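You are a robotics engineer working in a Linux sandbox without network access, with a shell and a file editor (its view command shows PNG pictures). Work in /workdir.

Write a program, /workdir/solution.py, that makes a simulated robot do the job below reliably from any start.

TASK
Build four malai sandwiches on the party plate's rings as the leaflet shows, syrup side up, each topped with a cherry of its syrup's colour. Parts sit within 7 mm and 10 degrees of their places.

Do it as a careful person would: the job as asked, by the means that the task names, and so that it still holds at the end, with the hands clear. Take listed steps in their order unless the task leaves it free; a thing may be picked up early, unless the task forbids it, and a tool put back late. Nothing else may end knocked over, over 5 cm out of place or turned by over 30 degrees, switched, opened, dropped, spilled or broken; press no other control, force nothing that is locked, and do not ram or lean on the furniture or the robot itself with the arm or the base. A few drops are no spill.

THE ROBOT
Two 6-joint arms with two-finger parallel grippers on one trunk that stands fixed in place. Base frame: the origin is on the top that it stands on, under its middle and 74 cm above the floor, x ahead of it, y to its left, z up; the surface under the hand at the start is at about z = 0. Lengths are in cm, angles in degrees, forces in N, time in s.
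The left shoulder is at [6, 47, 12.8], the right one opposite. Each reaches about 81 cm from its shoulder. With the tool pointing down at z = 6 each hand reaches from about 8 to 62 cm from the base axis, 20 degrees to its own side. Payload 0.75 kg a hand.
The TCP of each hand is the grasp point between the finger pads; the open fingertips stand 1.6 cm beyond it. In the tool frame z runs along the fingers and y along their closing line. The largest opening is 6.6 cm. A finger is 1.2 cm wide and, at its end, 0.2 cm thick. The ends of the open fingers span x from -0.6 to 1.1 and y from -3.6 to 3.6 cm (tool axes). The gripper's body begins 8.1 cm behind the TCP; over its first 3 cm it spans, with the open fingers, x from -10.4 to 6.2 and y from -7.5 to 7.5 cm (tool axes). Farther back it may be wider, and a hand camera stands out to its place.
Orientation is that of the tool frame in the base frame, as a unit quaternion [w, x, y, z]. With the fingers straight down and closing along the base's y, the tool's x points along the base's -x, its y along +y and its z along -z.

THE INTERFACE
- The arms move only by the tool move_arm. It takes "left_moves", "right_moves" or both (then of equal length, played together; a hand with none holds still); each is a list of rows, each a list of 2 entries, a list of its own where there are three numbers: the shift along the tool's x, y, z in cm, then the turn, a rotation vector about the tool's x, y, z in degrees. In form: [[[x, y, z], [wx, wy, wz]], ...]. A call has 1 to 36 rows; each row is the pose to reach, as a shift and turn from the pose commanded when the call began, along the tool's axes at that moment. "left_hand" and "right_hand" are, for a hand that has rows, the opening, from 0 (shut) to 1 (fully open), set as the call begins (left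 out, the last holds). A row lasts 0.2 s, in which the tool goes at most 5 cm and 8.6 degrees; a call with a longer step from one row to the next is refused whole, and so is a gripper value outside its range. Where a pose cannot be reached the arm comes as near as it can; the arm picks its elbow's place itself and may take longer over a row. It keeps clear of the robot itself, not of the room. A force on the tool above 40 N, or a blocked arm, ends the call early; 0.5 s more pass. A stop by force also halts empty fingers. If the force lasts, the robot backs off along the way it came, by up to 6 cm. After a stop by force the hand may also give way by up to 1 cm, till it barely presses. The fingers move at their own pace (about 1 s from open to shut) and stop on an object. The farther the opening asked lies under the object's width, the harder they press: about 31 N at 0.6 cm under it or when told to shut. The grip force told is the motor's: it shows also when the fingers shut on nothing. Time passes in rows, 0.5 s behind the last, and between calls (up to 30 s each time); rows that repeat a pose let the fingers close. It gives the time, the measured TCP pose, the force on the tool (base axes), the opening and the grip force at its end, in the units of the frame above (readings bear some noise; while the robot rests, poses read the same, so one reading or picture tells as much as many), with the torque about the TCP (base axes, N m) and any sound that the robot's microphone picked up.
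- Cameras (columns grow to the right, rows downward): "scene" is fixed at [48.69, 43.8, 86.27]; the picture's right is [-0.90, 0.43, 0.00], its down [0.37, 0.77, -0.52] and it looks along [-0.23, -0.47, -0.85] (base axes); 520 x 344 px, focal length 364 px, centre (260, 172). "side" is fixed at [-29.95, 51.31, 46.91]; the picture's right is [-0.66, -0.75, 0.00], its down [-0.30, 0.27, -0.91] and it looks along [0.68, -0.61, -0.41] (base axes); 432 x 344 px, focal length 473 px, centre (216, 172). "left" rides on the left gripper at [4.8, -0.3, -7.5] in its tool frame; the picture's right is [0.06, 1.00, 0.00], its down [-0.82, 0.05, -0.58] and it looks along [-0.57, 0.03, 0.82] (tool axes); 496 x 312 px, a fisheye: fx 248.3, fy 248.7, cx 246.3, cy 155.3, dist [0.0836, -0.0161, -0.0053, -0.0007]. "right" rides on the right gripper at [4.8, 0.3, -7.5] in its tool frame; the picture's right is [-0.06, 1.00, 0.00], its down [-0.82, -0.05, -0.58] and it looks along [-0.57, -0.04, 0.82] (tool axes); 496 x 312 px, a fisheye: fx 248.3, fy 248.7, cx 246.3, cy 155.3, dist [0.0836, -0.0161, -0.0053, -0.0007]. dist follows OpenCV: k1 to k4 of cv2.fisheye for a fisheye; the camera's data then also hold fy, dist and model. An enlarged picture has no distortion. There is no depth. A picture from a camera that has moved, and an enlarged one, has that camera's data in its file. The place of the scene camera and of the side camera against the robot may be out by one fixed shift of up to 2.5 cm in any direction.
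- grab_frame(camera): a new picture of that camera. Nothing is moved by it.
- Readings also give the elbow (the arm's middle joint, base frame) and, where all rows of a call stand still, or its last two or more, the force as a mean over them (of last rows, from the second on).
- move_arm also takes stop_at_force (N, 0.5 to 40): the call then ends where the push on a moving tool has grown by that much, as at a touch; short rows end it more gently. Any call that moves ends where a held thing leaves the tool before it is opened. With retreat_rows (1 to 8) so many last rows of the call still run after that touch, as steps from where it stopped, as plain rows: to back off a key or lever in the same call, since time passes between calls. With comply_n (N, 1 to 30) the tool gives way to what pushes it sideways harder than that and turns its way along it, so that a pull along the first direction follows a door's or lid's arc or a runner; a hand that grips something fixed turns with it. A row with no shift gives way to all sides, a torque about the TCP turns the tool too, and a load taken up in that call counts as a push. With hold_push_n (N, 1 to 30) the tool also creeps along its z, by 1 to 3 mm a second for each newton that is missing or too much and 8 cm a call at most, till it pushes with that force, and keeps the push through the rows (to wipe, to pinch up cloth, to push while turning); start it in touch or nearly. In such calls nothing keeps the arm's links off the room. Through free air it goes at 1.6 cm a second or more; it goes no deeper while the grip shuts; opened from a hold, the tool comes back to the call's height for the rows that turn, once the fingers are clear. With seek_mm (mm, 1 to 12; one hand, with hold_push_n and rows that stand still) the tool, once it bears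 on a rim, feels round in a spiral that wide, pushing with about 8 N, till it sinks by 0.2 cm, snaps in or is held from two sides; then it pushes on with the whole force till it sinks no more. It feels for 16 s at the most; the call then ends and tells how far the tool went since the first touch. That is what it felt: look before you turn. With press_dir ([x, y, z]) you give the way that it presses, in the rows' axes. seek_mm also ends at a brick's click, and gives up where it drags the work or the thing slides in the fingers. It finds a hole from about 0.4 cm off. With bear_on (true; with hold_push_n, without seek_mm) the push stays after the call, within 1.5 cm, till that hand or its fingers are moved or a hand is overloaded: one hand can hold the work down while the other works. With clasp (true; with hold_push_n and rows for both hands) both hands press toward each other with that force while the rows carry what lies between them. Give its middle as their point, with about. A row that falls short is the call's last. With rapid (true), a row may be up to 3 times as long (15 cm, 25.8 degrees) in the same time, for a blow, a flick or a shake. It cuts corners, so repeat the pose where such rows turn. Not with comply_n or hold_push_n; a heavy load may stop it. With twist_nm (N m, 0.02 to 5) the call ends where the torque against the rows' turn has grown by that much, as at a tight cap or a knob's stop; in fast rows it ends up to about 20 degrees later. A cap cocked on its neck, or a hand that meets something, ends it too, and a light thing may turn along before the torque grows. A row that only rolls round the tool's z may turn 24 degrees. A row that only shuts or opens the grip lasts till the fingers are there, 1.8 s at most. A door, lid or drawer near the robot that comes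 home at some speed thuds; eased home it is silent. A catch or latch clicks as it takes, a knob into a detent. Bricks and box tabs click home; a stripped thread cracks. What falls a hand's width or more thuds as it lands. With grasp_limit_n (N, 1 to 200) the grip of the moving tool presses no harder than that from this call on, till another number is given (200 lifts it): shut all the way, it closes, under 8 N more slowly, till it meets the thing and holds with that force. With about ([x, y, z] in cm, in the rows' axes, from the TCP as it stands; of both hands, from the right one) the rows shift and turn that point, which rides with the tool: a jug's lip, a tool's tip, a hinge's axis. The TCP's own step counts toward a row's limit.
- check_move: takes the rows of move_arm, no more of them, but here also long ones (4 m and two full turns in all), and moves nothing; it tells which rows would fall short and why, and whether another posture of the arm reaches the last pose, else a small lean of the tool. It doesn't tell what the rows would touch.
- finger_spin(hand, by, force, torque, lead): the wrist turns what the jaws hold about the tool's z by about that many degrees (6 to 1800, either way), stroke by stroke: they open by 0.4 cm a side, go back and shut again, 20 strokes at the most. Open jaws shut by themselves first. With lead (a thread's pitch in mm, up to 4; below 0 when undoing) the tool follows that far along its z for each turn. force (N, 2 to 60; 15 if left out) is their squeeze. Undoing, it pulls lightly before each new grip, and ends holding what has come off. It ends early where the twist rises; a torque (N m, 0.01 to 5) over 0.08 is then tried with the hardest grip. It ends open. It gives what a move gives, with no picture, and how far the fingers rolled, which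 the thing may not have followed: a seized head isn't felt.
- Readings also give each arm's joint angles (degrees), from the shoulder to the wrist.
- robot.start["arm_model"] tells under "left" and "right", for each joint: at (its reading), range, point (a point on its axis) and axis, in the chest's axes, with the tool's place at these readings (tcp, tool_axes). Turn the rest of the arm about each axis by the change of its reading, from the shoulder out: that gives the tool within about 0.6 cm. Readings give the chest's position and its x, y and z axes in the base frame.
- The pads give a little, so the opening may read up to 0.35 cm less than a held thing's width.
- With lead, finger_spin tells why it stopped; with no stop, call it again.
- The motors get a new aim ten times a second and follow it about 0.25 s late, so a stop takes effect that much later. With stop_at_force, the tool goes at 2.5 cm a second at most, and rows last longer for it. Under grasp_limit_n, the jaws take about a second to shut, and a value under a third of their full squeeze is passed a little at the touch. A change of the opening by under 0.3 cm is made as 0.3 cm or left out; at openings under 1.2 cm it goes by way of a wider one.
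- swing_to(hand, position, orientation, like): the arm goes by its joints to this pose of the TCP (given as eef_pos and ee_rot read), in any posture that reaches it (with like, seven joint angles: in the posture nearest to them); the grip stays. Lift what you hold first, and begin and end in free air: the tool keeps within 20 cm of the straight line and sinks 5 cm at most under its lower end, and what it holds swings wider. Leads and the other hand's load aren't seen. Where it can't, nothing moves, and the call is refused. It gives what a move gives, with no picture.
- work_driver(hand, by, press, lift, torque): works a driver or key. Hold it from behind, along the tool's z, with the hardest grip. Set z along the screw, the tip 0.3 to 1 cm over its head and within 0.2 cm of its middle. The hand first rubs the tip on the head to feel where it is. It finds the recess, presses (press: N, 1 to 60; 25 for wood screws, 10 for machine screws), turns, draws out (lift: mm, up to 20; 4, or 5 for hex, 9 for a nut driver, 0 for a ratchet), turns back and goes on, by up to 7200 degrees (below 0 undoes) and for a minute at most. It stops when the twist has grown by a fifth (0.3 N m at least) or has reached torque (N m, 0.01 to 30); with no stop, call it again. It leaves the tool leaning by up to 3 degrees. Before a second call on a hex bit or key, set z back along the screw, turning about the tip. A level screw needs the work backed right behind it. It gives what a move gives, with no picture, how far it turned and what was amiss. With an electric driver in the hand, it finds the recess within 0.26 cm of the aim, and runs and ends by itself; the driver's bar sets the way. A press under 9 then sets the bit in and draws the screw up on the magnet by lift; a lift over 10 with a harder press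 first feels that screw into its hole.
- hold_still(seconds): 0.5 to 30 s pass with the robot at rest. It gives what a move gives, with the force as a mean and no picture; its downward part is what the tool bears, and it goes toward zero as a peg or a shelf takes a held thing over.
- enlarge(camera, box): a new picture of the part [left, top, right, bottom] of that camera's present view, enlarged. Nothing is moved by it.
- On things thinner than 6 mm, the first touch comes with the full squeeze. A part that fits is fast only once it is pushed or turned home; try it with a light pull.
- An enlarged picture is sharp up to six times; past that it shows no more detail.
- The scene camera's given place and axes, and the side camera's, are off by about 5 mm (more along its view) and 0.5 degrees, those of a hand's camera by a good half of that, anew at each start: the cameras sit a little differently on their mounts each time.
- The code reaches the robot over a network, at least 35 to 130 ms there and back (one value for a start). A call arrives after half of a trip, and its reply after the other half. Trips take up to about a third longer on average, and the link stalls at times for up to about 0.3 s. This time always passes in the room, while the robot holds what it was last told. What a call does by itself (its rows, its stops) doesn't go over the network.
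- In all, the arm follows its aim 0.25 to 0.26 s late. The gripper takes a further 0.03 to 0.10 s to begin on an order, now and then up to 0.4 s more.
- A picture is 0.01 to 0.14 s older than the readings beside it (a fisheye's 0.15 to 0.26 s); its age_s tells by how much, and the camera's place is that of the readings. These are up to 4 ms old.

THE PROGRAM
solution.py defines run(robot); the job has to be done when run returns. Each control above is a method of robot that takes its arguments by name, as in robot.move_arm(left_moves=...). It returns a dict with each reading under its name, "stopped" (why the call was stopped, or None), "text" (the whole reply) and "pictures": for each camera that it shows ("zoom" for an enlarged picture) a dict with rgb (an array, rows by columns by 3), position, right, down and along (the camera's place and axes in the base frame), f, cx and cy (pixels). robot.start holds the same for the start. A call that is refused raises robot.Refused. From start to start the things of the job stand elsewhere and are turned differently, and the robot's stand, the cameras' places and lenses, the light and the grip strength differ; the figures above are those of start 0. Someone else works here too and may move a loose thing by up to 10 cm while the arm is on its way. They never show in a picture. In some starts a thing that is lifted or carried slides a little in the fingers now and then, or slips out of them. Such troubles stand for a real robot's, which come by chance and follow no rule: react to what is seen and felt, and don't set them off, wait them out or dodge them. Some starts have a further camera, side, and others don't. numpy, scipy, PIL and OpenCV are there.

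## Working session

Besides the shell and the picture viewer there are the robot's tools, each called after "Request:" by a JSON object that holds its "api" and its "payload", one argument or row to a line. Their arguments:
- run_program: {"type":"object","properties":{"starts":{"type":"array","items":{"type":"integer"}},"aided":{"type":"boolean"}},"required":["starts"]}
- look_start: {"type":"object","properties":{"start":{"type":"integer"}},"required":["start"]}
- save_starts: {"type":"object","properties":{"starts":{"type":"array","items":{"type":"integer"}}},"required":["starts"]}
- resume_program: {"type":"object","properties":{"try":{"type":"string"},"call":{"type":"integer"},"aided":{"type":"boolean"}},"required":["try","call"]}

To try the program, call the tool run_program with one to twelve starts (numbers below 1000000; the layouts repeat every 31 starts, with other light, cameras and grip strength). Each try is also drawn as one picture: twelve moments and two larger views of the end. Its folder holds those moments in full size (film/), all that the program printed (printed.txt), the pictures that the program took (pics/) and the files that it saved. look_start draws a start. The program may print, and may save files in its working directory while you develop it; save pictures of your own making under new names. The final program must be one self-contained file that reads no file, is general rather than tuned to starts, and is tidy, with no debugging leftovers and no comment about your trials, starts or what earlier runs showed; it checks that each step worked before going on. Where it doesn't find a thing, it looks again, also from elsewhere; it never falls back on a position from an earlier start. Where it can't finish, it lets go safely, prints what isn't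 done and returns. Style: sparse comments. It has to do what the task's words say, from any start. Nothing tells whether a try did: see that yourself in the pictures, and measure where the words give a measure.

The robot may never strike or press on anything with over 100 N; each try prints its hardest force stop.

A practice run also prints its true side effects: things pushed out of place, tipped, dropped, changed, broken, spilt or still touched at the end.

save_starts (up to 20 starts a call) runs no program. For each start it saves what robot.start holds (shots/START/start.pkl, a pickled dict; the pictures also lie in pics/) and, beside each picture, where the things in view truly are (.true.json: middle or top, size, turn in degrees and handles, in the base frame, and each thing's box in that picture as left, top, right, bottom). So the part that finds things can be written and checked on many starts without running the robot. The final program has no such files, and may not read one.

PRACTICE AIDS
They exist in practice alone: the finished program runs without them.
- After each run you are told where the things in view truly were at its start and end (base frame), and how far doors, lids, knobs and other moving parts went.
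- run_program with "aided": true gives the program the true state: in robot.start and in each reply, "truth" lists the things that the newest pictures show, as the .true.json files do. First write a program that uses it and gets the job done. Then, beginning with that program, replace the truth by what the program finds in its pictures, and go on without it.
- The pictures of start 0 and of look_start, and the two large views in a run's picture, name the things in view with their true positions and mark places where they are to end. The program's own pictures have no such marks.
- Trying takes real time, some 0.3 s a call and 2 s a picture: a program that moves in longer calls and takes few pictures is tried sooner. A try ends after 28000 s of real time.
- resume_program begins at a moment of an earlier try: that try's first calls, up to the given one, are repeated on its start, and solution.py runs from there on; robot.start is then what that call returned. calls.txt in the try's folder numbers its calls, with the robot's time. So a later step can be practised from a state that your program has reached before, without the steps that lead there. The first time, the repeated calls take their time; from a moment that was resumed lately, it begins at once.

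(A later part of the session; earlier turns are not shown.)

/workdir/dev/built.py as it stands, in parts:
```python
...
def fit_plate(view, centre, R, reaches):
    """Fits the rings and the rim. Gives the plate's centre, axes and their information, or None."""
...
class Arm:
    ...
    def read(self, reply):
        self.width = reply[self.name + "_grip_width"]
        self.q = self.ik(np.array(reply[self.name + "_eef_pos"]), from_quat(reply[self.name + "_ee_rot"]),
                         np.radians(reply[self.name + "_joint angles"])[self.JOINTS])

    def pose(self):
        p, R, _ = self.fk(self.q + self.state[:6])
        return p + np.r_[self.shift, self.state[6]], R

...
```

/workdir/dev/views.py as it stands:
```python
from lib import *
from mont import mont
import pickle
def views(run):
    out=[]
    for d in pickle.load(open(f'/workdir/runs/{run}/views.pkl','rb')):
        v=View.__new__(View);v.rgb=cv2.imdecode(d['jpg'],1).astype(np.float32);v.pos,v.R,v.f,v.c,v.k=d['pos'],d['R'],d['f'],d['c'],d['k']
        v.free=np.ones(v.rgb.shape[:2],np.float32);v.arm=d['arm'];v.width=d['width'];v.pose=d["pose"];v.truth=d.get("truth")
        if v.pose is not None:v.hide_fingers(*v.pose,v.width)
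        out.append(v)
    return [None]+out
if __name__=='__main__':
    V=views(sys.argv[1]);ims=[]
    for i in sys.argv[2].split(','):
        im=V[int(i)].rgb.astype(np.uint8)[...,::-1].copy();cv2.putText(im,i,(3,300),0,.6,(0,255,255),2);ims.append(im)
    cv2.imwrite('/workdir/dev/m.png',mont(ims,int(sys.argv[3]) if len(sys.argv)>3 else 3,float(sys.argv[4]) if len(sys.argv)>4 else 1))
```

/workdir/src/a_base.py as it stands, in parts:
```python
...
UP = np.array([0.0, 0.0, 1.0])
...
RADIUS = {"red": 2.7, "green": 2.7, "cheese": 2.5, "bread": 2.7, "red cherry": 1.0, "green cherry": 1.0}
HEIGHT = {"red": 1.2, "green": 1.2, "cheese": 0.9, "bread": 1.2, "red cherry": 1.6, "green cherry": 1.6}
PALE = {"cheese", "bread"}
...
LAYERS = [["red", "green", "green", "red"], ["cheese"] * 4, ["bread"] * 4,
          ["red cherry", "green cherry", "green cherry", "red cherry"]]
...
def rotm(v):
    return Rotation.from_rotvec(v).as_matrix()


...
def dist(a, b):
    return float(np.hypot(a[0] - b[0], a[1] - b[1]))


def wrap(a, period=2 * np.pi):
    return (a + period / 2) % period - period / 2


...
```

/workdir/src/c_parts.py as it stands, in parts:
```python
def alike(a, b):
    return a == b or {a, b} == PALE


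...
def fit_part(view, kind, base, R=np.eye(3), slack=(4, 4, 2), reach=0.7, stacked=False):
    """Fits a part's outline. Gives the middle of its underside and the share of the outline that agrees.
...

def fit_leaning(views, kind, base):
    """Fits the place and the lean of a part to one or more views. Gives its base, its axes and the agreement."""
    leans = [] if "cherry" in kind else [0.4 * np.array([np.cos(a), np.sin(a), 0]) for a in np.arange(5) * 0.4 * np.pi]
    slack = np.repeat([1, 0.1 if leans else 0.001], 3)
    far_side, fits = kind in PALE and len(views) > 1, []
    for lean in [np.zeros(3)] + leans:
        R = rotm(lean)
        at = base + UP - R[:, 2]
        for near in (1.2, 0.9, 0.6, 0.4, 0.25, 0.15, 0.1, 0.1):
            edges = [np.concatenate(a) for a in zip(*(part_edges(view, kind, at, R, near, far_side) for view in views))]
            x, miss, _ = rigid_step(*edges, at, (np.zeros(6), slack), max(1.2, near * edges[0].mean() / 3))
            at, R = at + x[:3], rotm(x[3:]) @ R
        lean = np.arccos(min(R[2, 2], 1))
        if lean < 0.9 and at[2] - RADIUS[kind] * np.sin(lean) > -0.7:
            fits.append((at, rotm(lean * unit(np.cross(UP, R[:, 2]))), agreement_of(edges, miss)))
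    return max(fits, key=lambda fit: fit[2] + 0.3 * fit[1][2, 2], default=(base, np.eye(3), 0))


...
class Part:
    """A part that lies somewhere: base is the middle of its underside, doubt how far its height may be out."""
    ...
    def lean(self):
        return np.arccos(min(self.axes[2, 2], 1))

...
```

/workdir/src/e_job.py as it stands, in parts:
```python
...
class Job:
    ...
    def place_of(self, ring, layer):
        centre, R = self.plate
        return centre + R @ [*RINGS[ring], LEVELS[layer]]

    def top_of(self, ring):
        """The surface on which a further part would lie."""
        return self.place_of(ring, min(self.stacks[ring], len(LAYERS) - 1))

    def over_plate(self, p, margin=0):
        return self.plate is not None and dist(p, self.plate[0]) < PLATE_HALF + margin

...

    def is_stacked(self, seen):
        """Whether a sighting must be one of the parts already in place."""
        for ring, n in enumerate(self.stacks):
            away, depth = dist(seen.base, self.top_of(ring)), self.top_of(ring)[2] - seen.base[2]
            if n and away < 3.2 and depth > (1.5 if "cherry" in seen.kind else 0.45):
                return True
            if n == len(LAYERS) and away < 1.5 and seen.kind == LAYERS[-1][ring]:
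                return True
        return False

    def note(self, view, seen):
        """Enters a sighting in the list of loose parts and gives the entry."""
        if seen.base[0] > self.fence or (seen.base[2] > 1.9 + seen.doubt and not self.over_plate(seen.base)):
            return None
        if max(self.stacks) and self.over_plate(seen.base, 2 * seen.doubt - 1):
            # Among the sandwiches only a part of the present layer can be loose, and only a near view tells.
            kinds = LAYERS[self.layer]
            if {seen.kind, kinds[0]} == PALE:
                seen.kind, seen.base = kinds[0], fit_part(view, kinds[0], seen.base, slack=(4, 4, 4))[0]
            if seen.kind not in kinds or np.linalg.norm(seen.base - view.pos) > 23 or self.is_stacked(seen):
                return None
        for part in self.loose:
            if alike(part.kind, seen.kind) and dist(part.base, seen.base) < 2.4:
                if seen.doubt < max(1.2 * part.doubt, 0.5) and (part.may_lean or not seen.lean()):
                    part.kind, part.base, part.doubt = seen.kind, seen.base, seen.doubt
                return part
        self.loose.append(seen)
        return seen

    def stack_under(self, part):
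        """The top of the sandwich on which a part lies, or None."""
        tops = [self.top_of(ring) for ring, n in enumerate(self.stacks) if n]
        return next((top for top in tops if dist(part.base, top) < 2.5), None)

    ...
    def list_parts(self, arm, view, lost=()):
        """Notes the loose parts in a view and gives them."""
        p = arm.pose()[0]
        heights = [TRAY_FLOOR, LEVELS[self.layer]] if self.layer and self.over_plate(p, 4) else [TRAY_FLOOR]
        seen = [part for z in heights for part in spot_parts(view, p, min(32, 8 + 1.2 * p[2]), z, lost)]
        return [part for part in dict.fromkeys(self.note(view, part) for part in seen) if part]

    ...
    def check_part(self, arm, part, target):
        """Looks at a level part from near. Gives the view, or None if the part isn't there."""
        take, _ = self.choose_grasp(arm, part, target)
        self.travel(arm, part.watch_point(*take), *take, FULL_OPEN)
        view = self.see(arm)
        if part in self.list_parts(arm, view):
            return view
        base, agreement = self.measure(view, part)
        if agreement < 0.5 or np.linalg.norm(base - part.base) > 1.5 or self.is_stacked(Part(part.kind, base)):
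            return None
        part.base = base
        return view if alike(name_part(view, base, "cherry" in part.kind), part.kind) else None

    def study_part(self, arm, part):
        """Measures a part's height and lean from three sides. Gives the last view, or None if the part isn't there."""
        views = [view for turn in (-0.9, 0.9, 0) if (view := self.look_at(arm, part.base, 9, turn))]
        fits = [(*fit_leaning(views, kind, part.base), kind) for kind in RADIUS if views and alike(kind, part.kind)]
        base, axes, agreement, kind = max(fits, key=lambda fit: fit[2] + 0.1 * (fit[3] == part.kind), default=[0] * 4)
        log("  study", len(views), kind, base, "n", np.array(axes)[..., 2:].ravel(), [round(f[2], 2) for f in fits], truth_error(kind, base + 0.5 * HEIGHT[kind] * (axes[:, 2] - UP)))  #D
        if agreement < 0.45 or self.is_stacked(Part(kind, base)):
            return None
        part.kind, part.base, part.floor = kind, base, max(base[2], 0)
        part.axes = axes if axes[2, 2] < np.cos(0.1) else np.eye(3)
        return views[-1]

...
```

```bash
cd /workdir && python - <<'EOF'
def sub(f,a,b,n=1):
    s=open(f).read(); assert s.count(a)>=1,(f,a); open(f,'w').write(s.replace(a,b) if n==0 else s.replace(a,b,n))
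f='src/c_parts.py'
sub(f,'def fit_leaning(views, kind, base):','def fit_leaning(views, kind, base, stacked=False):')
sub(f,'''leans = [] if "cherry" in kind else''','''leans = [] if stacked or "cherry" in kind else''')
sub(f,'''    far_side, fits = kind in PALE and len(views) > 1, []''','''    far_side, fits = stacked and kind in PALE, []''')
f='src/e_job.py'
sub(f,'''        fits = [(*fit_leaning(views, kind, part.base), kind) for kind in RADIUS if views and alike(kind, part.kind)]
''','''        stacked = self.stack_under(part) is not None
        kinds = [part.kind] if stacked else [kind for kind in RADIUS if alike(kind, part.kind)]
        fits = [(*fit_leaning(views, kind, part.base, stacked), kind) for kind in kinds if views]
''')
s=open(f).read()
a=s.index('    def is_stacked(');b=s.index('    def note(')
s=s[:a]+'''    def is_bare(self, view, ring):
        """Whether a view shows the top part of a sandwich in its place, its far edge not covered by another."""
        layer = self.stacks[ring] - 1
        base, agreement = fit_part(view, LAYERS[layer][ring], self.place_of(ring, layer), stacked=True)
        return agreement > 0.75 and dist(base, self.place_of(ring, layer)) < 0.55

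    def is_stacked(self, view, seen):
        """Whether a sighting must be one of the parts already in place."""
        for ring, n in enumerate(self.stacks):
            away, depth = dist(seen.base, self.top_of(ring)), self.top_of(ring)[2] - seen.base[2]
            if "cherry" in seen.kind:
                own = n == len(LAYERS) and away < 1.5 and seen.kind == LAYERS[-1][ring]
                if own or (away < 2.7 and depth > 1.5):
                    return True
            elif n and away < 3.2 and (depth > 0.45 or (away < 1.5 and view and self.is_bare(view, ring))):
                return True
        return False

'''+s[b:]
s=s.replace("> 23 or self.is_stacked(seen):","> 23 or self.is_stacked(view, seen):")
s=s.replace("> 1.5 or self.is_stacked(Part(part.kind, base)):","> 1.5 or self.is_stacked(None, Part(part.kind, base)):")
s=s.replace("if agreement < 0.45 or self.is_stacked(Part(kind, base)):","if agreement < 0.45 or self.is_stacked(None, Part(kind, base)):")
s=s.replace("def is_stacked(self, view, seen):","def is_stacked(self, seen, view=None):").replace("self.is_stacked(view, seen)","self.is_stacked(seen, view)").replace("self.is_stacked(None, ","self.is_stacked(")
open(f,'w').write(s)
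EOF
cat > dev/l3.py <<'EOF'
# on-plate sightings: ghosts and real strays, over all views near the plate
from views import *
import re
AB={'red syrup round':'red','green syrup round':'green','malai cheese disc':'cheese','small white bread round':'bread','red candied cherry':'red cherry','green candied cherry':'green cherry'}
class A:pass
for run in sys.argv[1:]:
    V=views(run);ng=nr=nm=nv=0
    for i,v in enumerate(V):
        if not v or not v.truth or v.width<6.4:continue
        P=[t for t in v.truth if t['name']=='party plate']
        if not P or dist(v.pose[0],P[0]['centre'])>14:continue
        c0=np.r_[P[0]['centre'][:2],0];R0=rotm(UP*wrap(np.radians(P[0]['yaw']),np.pi/2))
        fit=fit_plate(v,c0,R0,(24,12,6,3,2))
        if not fit:continue
        J=Job.__new__(Job);J.plate=fit[:2];J.fence=50;J.loose=[]
        T=[(AB[t['name']],np.array(t['centre'])-c0+fit[0]) for t in v.truth if t['name'] in AB and dist(t['centre'],c0)<11]
        J.stacks=[0]*4;used=[]
        for r in range(4):
            for l in range(3):
                m=[j for j,(k,c) in enumerate(T) if k==LAYERS[l][r] and np.linalg.norm(c-UP*HEIGHT[k]/2-J.place_of(r,l))<.6]
                if not m:break
                J.stacks[r]+=1;used+=m
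        J.layer=min(J.stacks)
        if J.layer not in(1,2) or max(J.stacks)>J.layer+1:continue
        stray=[(k,c) for j,(k,c) in enumerate(T) if j not in used]
        arm=A();arm.pose=lambda:v.pose;nv+=1
        seen=[p for p in J.list_parts(arm,v,set(LAYERS[J.layer])) if J.over_plate(p.base)]
        for p in seen:
            if any(dist(c,p.base)<1.5 for k,c in stray):nr+=1
            else:ng+=1;print(' ghost',run,i,p.kind,p.base-fit[0],'%.0f'%np.degrees(p.lean()),J.stacks)
        miss=[(k,c-fit[0]) for k,c in stray if not any(dist(c,p.base)<1.5 for p in seen)]
        if miss and len(stray)==1:nm+=1;print(' miss',run,i,miss)
    print(run,'views',nv,'real',nr,'ghost',ng,'miss',nm)
EOF
python dev/l3.py 016_start2 016_start4 016_start5 015_start16 015_start0 2>&1 | cut -c1-140 | tail -50
```

```text
 miss 016_start2 87 [('cheese', array([ 3. , -8.9,  2.1]))]
 miss 016_start2 88 [('cheese', array([ 3. , -8.9,  2.1]))]
 ghost 016_start2 109 bread [ 3.18 -4.34  2.65] 0 [2, 2, 2, 2]
 ghost 016_start2 110 bread [5.24 4.04 2.18] 0 [2, 2, 2, 2]
 miss 016_start2 110 [('bread', array([5.4, 2.2, 3.1]))]
 ghost 016_start2 111 bread [4.15 4.58 5.59] 32 [2, 2, 2, 2]
 ghost 016_start2 131 bread [-5.24 -2.93  3.31] 35 [3, 3, 2, 3]
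016_start2 views 30 real 6 ghost 4 miss 3
 miss 016_start4 72 [('cheese', array([ 3.7, -6.9,  2.1]))]
016_start4 views 20 real 5 ghost 0 miss 1
 ghost 016_start5 118 bread [2.95 3.33 2.95] 20 [2, 2, 2, 3]
016_start5 views 33 real 12 ghost 1 miss 0
 ghost 015_start16 65 bread [-5.36 -4.19  2.24] 0 [2, 2, 2, 2]
015_start16 views 15 real 0 ghost 1 miss 0
 ghost 015_start0 55 bread [-4.11  3.14  3.58] 0 [2, 2, 2, 2]
015_start0 views 15 real 0 ghost 1 miss 0
```

```bash
cd /workdir; ls; wc -l src/*; cat dev/build.sh; cat src/a_base.py src/b_view.py
```

```text
dev
pics
runs
shots
solution.py
src
start0
   70 src/a_base.py
  173 src/b_view.py
  201 src/c_parts.py
  233 src/d_arm.py
  537 src/e_job.py
   49 src/z_dev.txt
 1263 total
#!/bin/bash
cd /workdir
if [ "$1" = final ]; then cat src/*.py | grep -v '#D$' > solution.py; else cat src/*.py src/z_dev.txt $1 > solution.py; fi
python -c "import ast;ast.parse(open('solution.py').read())" && wc -l solution.py
"""Builds four malai sandwiches on the party plate, guided by the hand cameras."""
from contextlib import suppress

import cv2
import numpy as np
from scipy.optimize import linear_sum_assignment
from scipy.spatial.transform import Rotation

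UP = np.array([0.0, 0.0, 1.0])

# Parts, in cm: radius, height, and the (radius, height) profile of the outline that is fitted.
RADIUS = {"red": 2.7, "green": 2.7, "cheese": 2.5, "bread": 2.7, "red cherry": 1.0, "green cherry": 1.0}
HEIGHT = {"red": 1.2, "green": 1.2, "cheese": 0.9, "bread": 1.2, "red cherry": 1.6, "green cherry": 1.6}
PALE = {"cheese", "bread"}
SYRUP = [(2.55, 1.0), (2.48, 1.2)]
CHERRY = [(0.965 * np.cos(a), 0.7 + 0.965 * np.sin(a)) for a in np.linspace(-0.7, 1.2, 12)]
PROFILE = {"red": SYRUP, "green": SYRUP, "red cherry": CHERRY, "green cherry": CHERRY,
           "cheese": [(2.38, 0.0), (2.48, 0.15), (2.48, 0.75), (2.38, 0.9)],
           "bread": [(2.5, 0.0), (2.7, 0.3), (2.7, 0.9), (2.5, 1.2)]}

# The plate in its own frame; x points away from the robot.
RINGS = np.array([[4.7, 4.7], [4.7, -4.7], [-4.7, 4.7], [-4.7, -4.7]])
RING_NAMES = ["far left", "far right", "near left", "near right"]
RING_RADIUS, PLATE_FLOOR, TRAY_FLOOR = 3.25, 0.5, 0.4
BLUE_HALF, PLATE_HALF, RIM_HEIGHT = 10.88, 11.8, 1.62

# The leaflet's steps, ring by ring.
LAYERS = [["red", "green", "green", "red"], ["cheese"] * 4, ["bread"] * 4,
          ["red cherry", "green cherry", "green cherry", "red cherry"]]
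LEVELS = PLATE_FLOOR + np.cumsum([0] + [HEIGHT[layer[0]] - 0.03 for layer in LAYERS])

# The end of a finger in the tool frame.
TIP_Z, TIP_X, FULL_OPEN = 1.6, (-0.11, 0.92), 6.6
GRIP_FORCE = 3.0


def rotm(v):
    return Rotation.from_rotvec(v).as_matrix()


def rotv(R):
    return Rotation.from_matrix(R).as_rotvec()


def from_quat(q):
    return Rotation.from_quat([q[1], q[2], q[3], q[0]]).as_matrix()


def from_axes(x, y, z):
    return Rotation.from_matrix(np.array([x, y, z], float).T).as_matrix()


def unit(v):
    return v / (np.linalg.norm(v, axis=-1, keepdims=True) + 1e-12)


def dist(a, b):
    return float(np.hypot(a[0] - b[0], a[1] - b[1]))


def wrap(a, period=2 * np.pi):
    return (a + period / 2) % period - period / 2


def squircle(half, angle):
    c, s = np.cos(angle), np.sin(angle)
    r = half / (np.abs(c) ** 5 + np.abs(s) ** 5) ** 0.2
    return np.stack([r * c, r * s], -1)


class View:
    """A picture with its camera's place (pos) and axes (the columns of R)."""

    def __init__(self, pic):
        self.rgb = np.asarray(pic["rgb"], np.float32)
        self.pos = np.array(pic["position"], float)
        self.R = from_axes(pic["right"], pic["down"], pic["along"])
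        self.f = np.array([pic["f"], pic.get("fy", pic["f"])])
        self.c = np.array([pic["cx"], pic["cy"]])
        self.k = pic.get("dist")
        self.free = np.ones(self.rgb.shape[:2], np.float32)

    def project(self, X):
        C = (X - self.pos) @ self.R
        r = np.hypot(C[..., 0], C[..., 1]) + 1e-9
        t = np.arctan2(r, C[..., 2])
        if self.k is None:
            scale = np.tan(np.minimum(t, 1.4))
        else:
            scale = t * np.polyval([*self.k[::-1], 1.0], np.minimum(t * t, 1.7))
        return C[..., :2] * (scale / r)[..., None] * self.f + self.c

    def scale(self, X):
        """Pixels to the centimetre at these points."""
        return self.f[0] / np.linalg.norm(X - self.pos, axis=-1)

    def sample(self, X):
        """Colours at a two-dimensional array of points, and which of them are in sight."""
        uv = self.project(X).astype(np.float32)
        rgb = cv2.remap(self.rgb, uv, None, cv2.INTER_LINEAR, borderMode=cv2.BORDER_REPLICATE)
        return rgb, cv2.remap(self.free, uv, None, cv2.INTER_LINEAR) > 0.99

    def plan(self, centre, half, z, step):
        """The level plane at height z as seen from above: its points, their colours, and which are in sight."""
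        g = np.arange(-half, half + 1e-6, step)
        X = np.stack(np.meshgrid(centre[0] + g, centre[1] + g, [z], indexing="ij"), -1)[:, :, 0]
        rgb, seen = self.sample(X)
        ray = X - self.pos
        return X, rgb, seen & (-ray[..., 2] > 0.42 * np.linalg.norm(ray, axis=-1))

    def hide(self, outline):
        cv2.fillPoly(self.free, [np.round(outline).astype(np.int32)], 0)
        cv2.polylines(self.free, [np.round(outline).astype(np.int32)], True, 0, 7)

    def hide_fingers(self, p, R, width):
        for side in (-1, 1):
            edge = np.array([[-1.7, 0, -6], [TIP_X[0], 0, TIP_Z], [TIP_X[1], 0, TIP_Z], [1.6, 3.6, -2.8], [2.4, 9, -5]])
            edge[:, 1] = side * (edge[:, 1] + width / 2)
            edge = np.vstack([np.linspace(a, b, 8) for a, b in zip(edge, edge[1:])])
            uv = self.project(p + edge @ R.T)
            far = self.c[0] + side * 1000
            self.hide(np.vstack([uv, [[far, uv[-1, 1]], [far, 1000], [uv[0, 0], 1000]]]))


def find_edges(view, X, along, outward, reach, score):
    """Searches across a model outline. Gives the normals of its sight planes, the edge points and their strength."""
    N = unit(np.cross(along, X - view.pos))
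    N *= np.sign((N * outward).sum(1))[:, None]
    pixel = 1 / view.scale(X)
    steps = np.arange(-2 * reach - 16, 2 * reach + 17) / 2
    rgb, seen = view.sample(X[:, None] + N[:, None] * (pixel[:, None] * steps)[..., None])
    s = score(cv2.GaussianBlur(rgb, (9, 1), 1.5), pixel)
    s = np.where(cv2.erode(seen.astype(np.uint8), np.ones((1, 9), np.uint8)) > 0, s, 0)[:, 15:-15]
    best = s[:, 1:-1].argmax(1) + 1
    a, b, c = (s[np.arange(len(X)), best + i] for i in (-1, 0, 1))
    offset = steps[15 + best] + 0.25 * (a - c) / np.minimum(a - 2 * b + c, -1e-6)
    strength = np.where((a > 0) & (c > 0) & (b >= a) & (b >= c), b, 0)
    return N, X + N * (pixel * np.clip(offset, -reach, reach))[:, None], strength


def rigid_step(gain, X, N, found, weight, centre, prior, scale):
    """Robust shift and turn about centre that bring X onto the found edges; also misses in pixels and information."""
    A = np.c_[N, np.cross(X - centre, N)][:, :len(prior[0])] * gain[:, None]
    b = ((found - X) * N).sum(1) * gain
    aim, stiff = prior[0], 1 / np.square(prior[1])
    x = np.zeros(len(aim))
    for s in scale * np.array([4, 2, 1.5, 1, 1]):
        w = weight / (1 + ((b - A @ x) / s) ** 2) ** 2
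        info = (A.T * w) @ A
        x = np.linalg.solve(info + np.diag(stiff), (A.T * w) @ b + stiff * aim)
    return x, b - A @ x, info


def shifted(a, n):
    return np.roll(a, -n, axis=1)


def fall(a):
    return shifted(a, -2) - shifted(a, 2)


def blueness(rgb):
    return (rgb[..., 2] - rgb[..., 0]) / (rgb[..., 2] + rgb[..., 0] + 20)


def camera_shift(view):
    """How far a camera, given in the tool frame, sits off its stated place, judged by the open fingertips."""
    X, along, outward = [], [], []
    for side in (-1, 1):
        low, top = (np.array([x, side * (FULL_OPEN / 2 + 0.04), TIP_Z]) for x in TIP_X)
        for start, way, out in ((low, top - low, [0, -side, 0]), (low, [-0.2, 0, -1.2], [0, -side, 0]),
                                (top, [0, side * 0.92, -0.8], [1, 0, 0])):
            X += [start + np.array(way) * u for u in np.linspace(0.15, 0.85, 12)]
            along += [way] * 12
            outward += [out] * 12
    X, along, outward = (np.array(a, float) for a in (X, along, outward))
    N = unit(np.cross(along, X - view.pos))
    N *= np.sign((N * outward).sum(1))[:, None]
    grid = np.mgrid[-1.2:1.21:0.08, -1.2:1.21:0.08, -0.9:0.91:0.3].reshape(3, -1).T[:, None]
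    inner, outer = (np.log(view.sample(X[::3] + grid + N[::3] * d)[0].max(-1) + 20) for d in (-0.1, 0.1))
    t = grid[np.clip(outer - inner, -0.6, 0.6).sum(1).argmax(), 0]
    for reach in (4, 3, 2, 2):
        N, found, strength = find_edges(view, X + t, along, outward, reach, lambda rgb, _: -fall(rgb.sum(-1)))
        step, miss, _ = rigid_step(view.scale(X + t), X + t, N, found, 1.0 * (strength > 20), t, (-t, np.ones(3)), 1.0)
        t = t + step
    return -t, np.mean((strength > 20) & (np.abs(miss) < 0.8))


def plate_outline():
    a, b = np.arange(48) * np.pi / 24, np.arange(160) * np.pi / 80
    radial = np.tile(np.c_[np.cos(a), np.sin(a), 0 * a], (4, 1))
    rings = np.repeat(np.c_[RINGS, [PLATE_FLOOR] * 4], len(a), 0) + RING_RADIUS * radial
    rim = np.c_[squircle(BLUE_HALF, b), 0 * b + RIM_HEIGHT]
    along = np.vstack([np.cross(UP, radial), unit(np.roll(rim, -1, 0) - np.roll(rim, 1, 0))])
    return np.vstack([rings, rim]), along, np.arange(len(along)) < len(rings)


def fit_plate(view, centre, R, reaches):
    """Fits the rings and the rim. Gives the plate's centre, axes and their information, or None."""
    model, tangent, is_ring = plate_outline()

    def score(rgb, pixel):
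        red, blue = rgb[..., 0], (blueness(rgb) > 0.13) & (rgb[..., 2] > 50)
        n = np.clip(np.round(0.3 / pixel + 3), 4, 15).astype(int)[:, None]
        i, j = np.arange(len(red))[:, None], np.arange(red.shape[1])
        a, b = np.maximum(j - n, 0), np.minimum(j + n, j[-1])
        line = (red - (red[i, a] + red[i, b]) / 2) * (blue[i, a] & blue[i, b] & (red > np.maximum(red[i, a], red[i, b]) + 8))
        rim = -fall(red) * (shifted(blue, -5) & ~shifted(blue, 5) & (shifted(red, 5) > 90))
        return np.where(is_ring[:, None], line, rim)

    start, turned = centre, np.zeros(3)
    for reach in reaches:
        X, along = centre + model @ R.T, tangent @ R.T
        N, found, strength = find_edges(view, X, along, np.cross(along, R[:, 2]), reach, score)
        prior = (np.r_[start - centre, -turned], np.array([3, 3, 1, 0.05, 0.05, 0.3]) / max(1, reach / 4))
        x, miss, info = rigid_step(view.scale(X), X, N, found, 1.0 * (strength > 12), centre, prior, max(0.8, reach / 4))
        centre, R, turned = centre + x[:3], rotm(x[3:]) @ R, turned + x[3:]
    good = (strength > 12) & (np.abs(miss) < 1)
    seen = view.sample(X[None])[1][0]
    if good[is_ring].sum() < 12 or good[~is_ring].sum() < 15 or good.sum() < max(48, 0.38 * seen.sum()):
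        return None
    if R[2, 2] < np.cos(0.2) or abs(centre[2]) > 3:
        return None
    return centre, R, info


def spot_plate(view):
    """Rough centre and axes of the plate, from its blue face."""
    X, rgb, seen = view.plan((30, 0), 50, 1.0, 0.5)
    face = np.where((blueness(rgb) > 0.13) & (rgb[..., 2] > 50), 1, -1).astype(np.float32) * seen
    g = np.mgrid[-14:14.1:0.5, -14:14.1:0.5]
    best = (0, None, None)
    for yaw in np.radians(np.arange(-45, 45, 5)):
        size = np.hypot(*g) / np.linalg.norm(squircle(1, np.arctan2(g[1], g[0]) - yaw), axis=-1)
        kernel = np.where(size < 7.5, 0.3, np.where(size < BLUE_HALF, 1, np.where(size < 13, -1, 0)))
        match = cv2.filter2D(face, -1, kernel.astype(np.float32), borderType=cv2.BORDER_CONSTANT)
        match[cv2.blur(np.maximum(face, 0), (35, 35)) < 0.2] = 0
        i = np.unravel_index(match.argmax(), match.shape)
        if match[i] > best[0]:
            best = (match[i], X[i] - UP, rotm(UP * yaw))
    return best[1:] if best[0] > 300 else None
```

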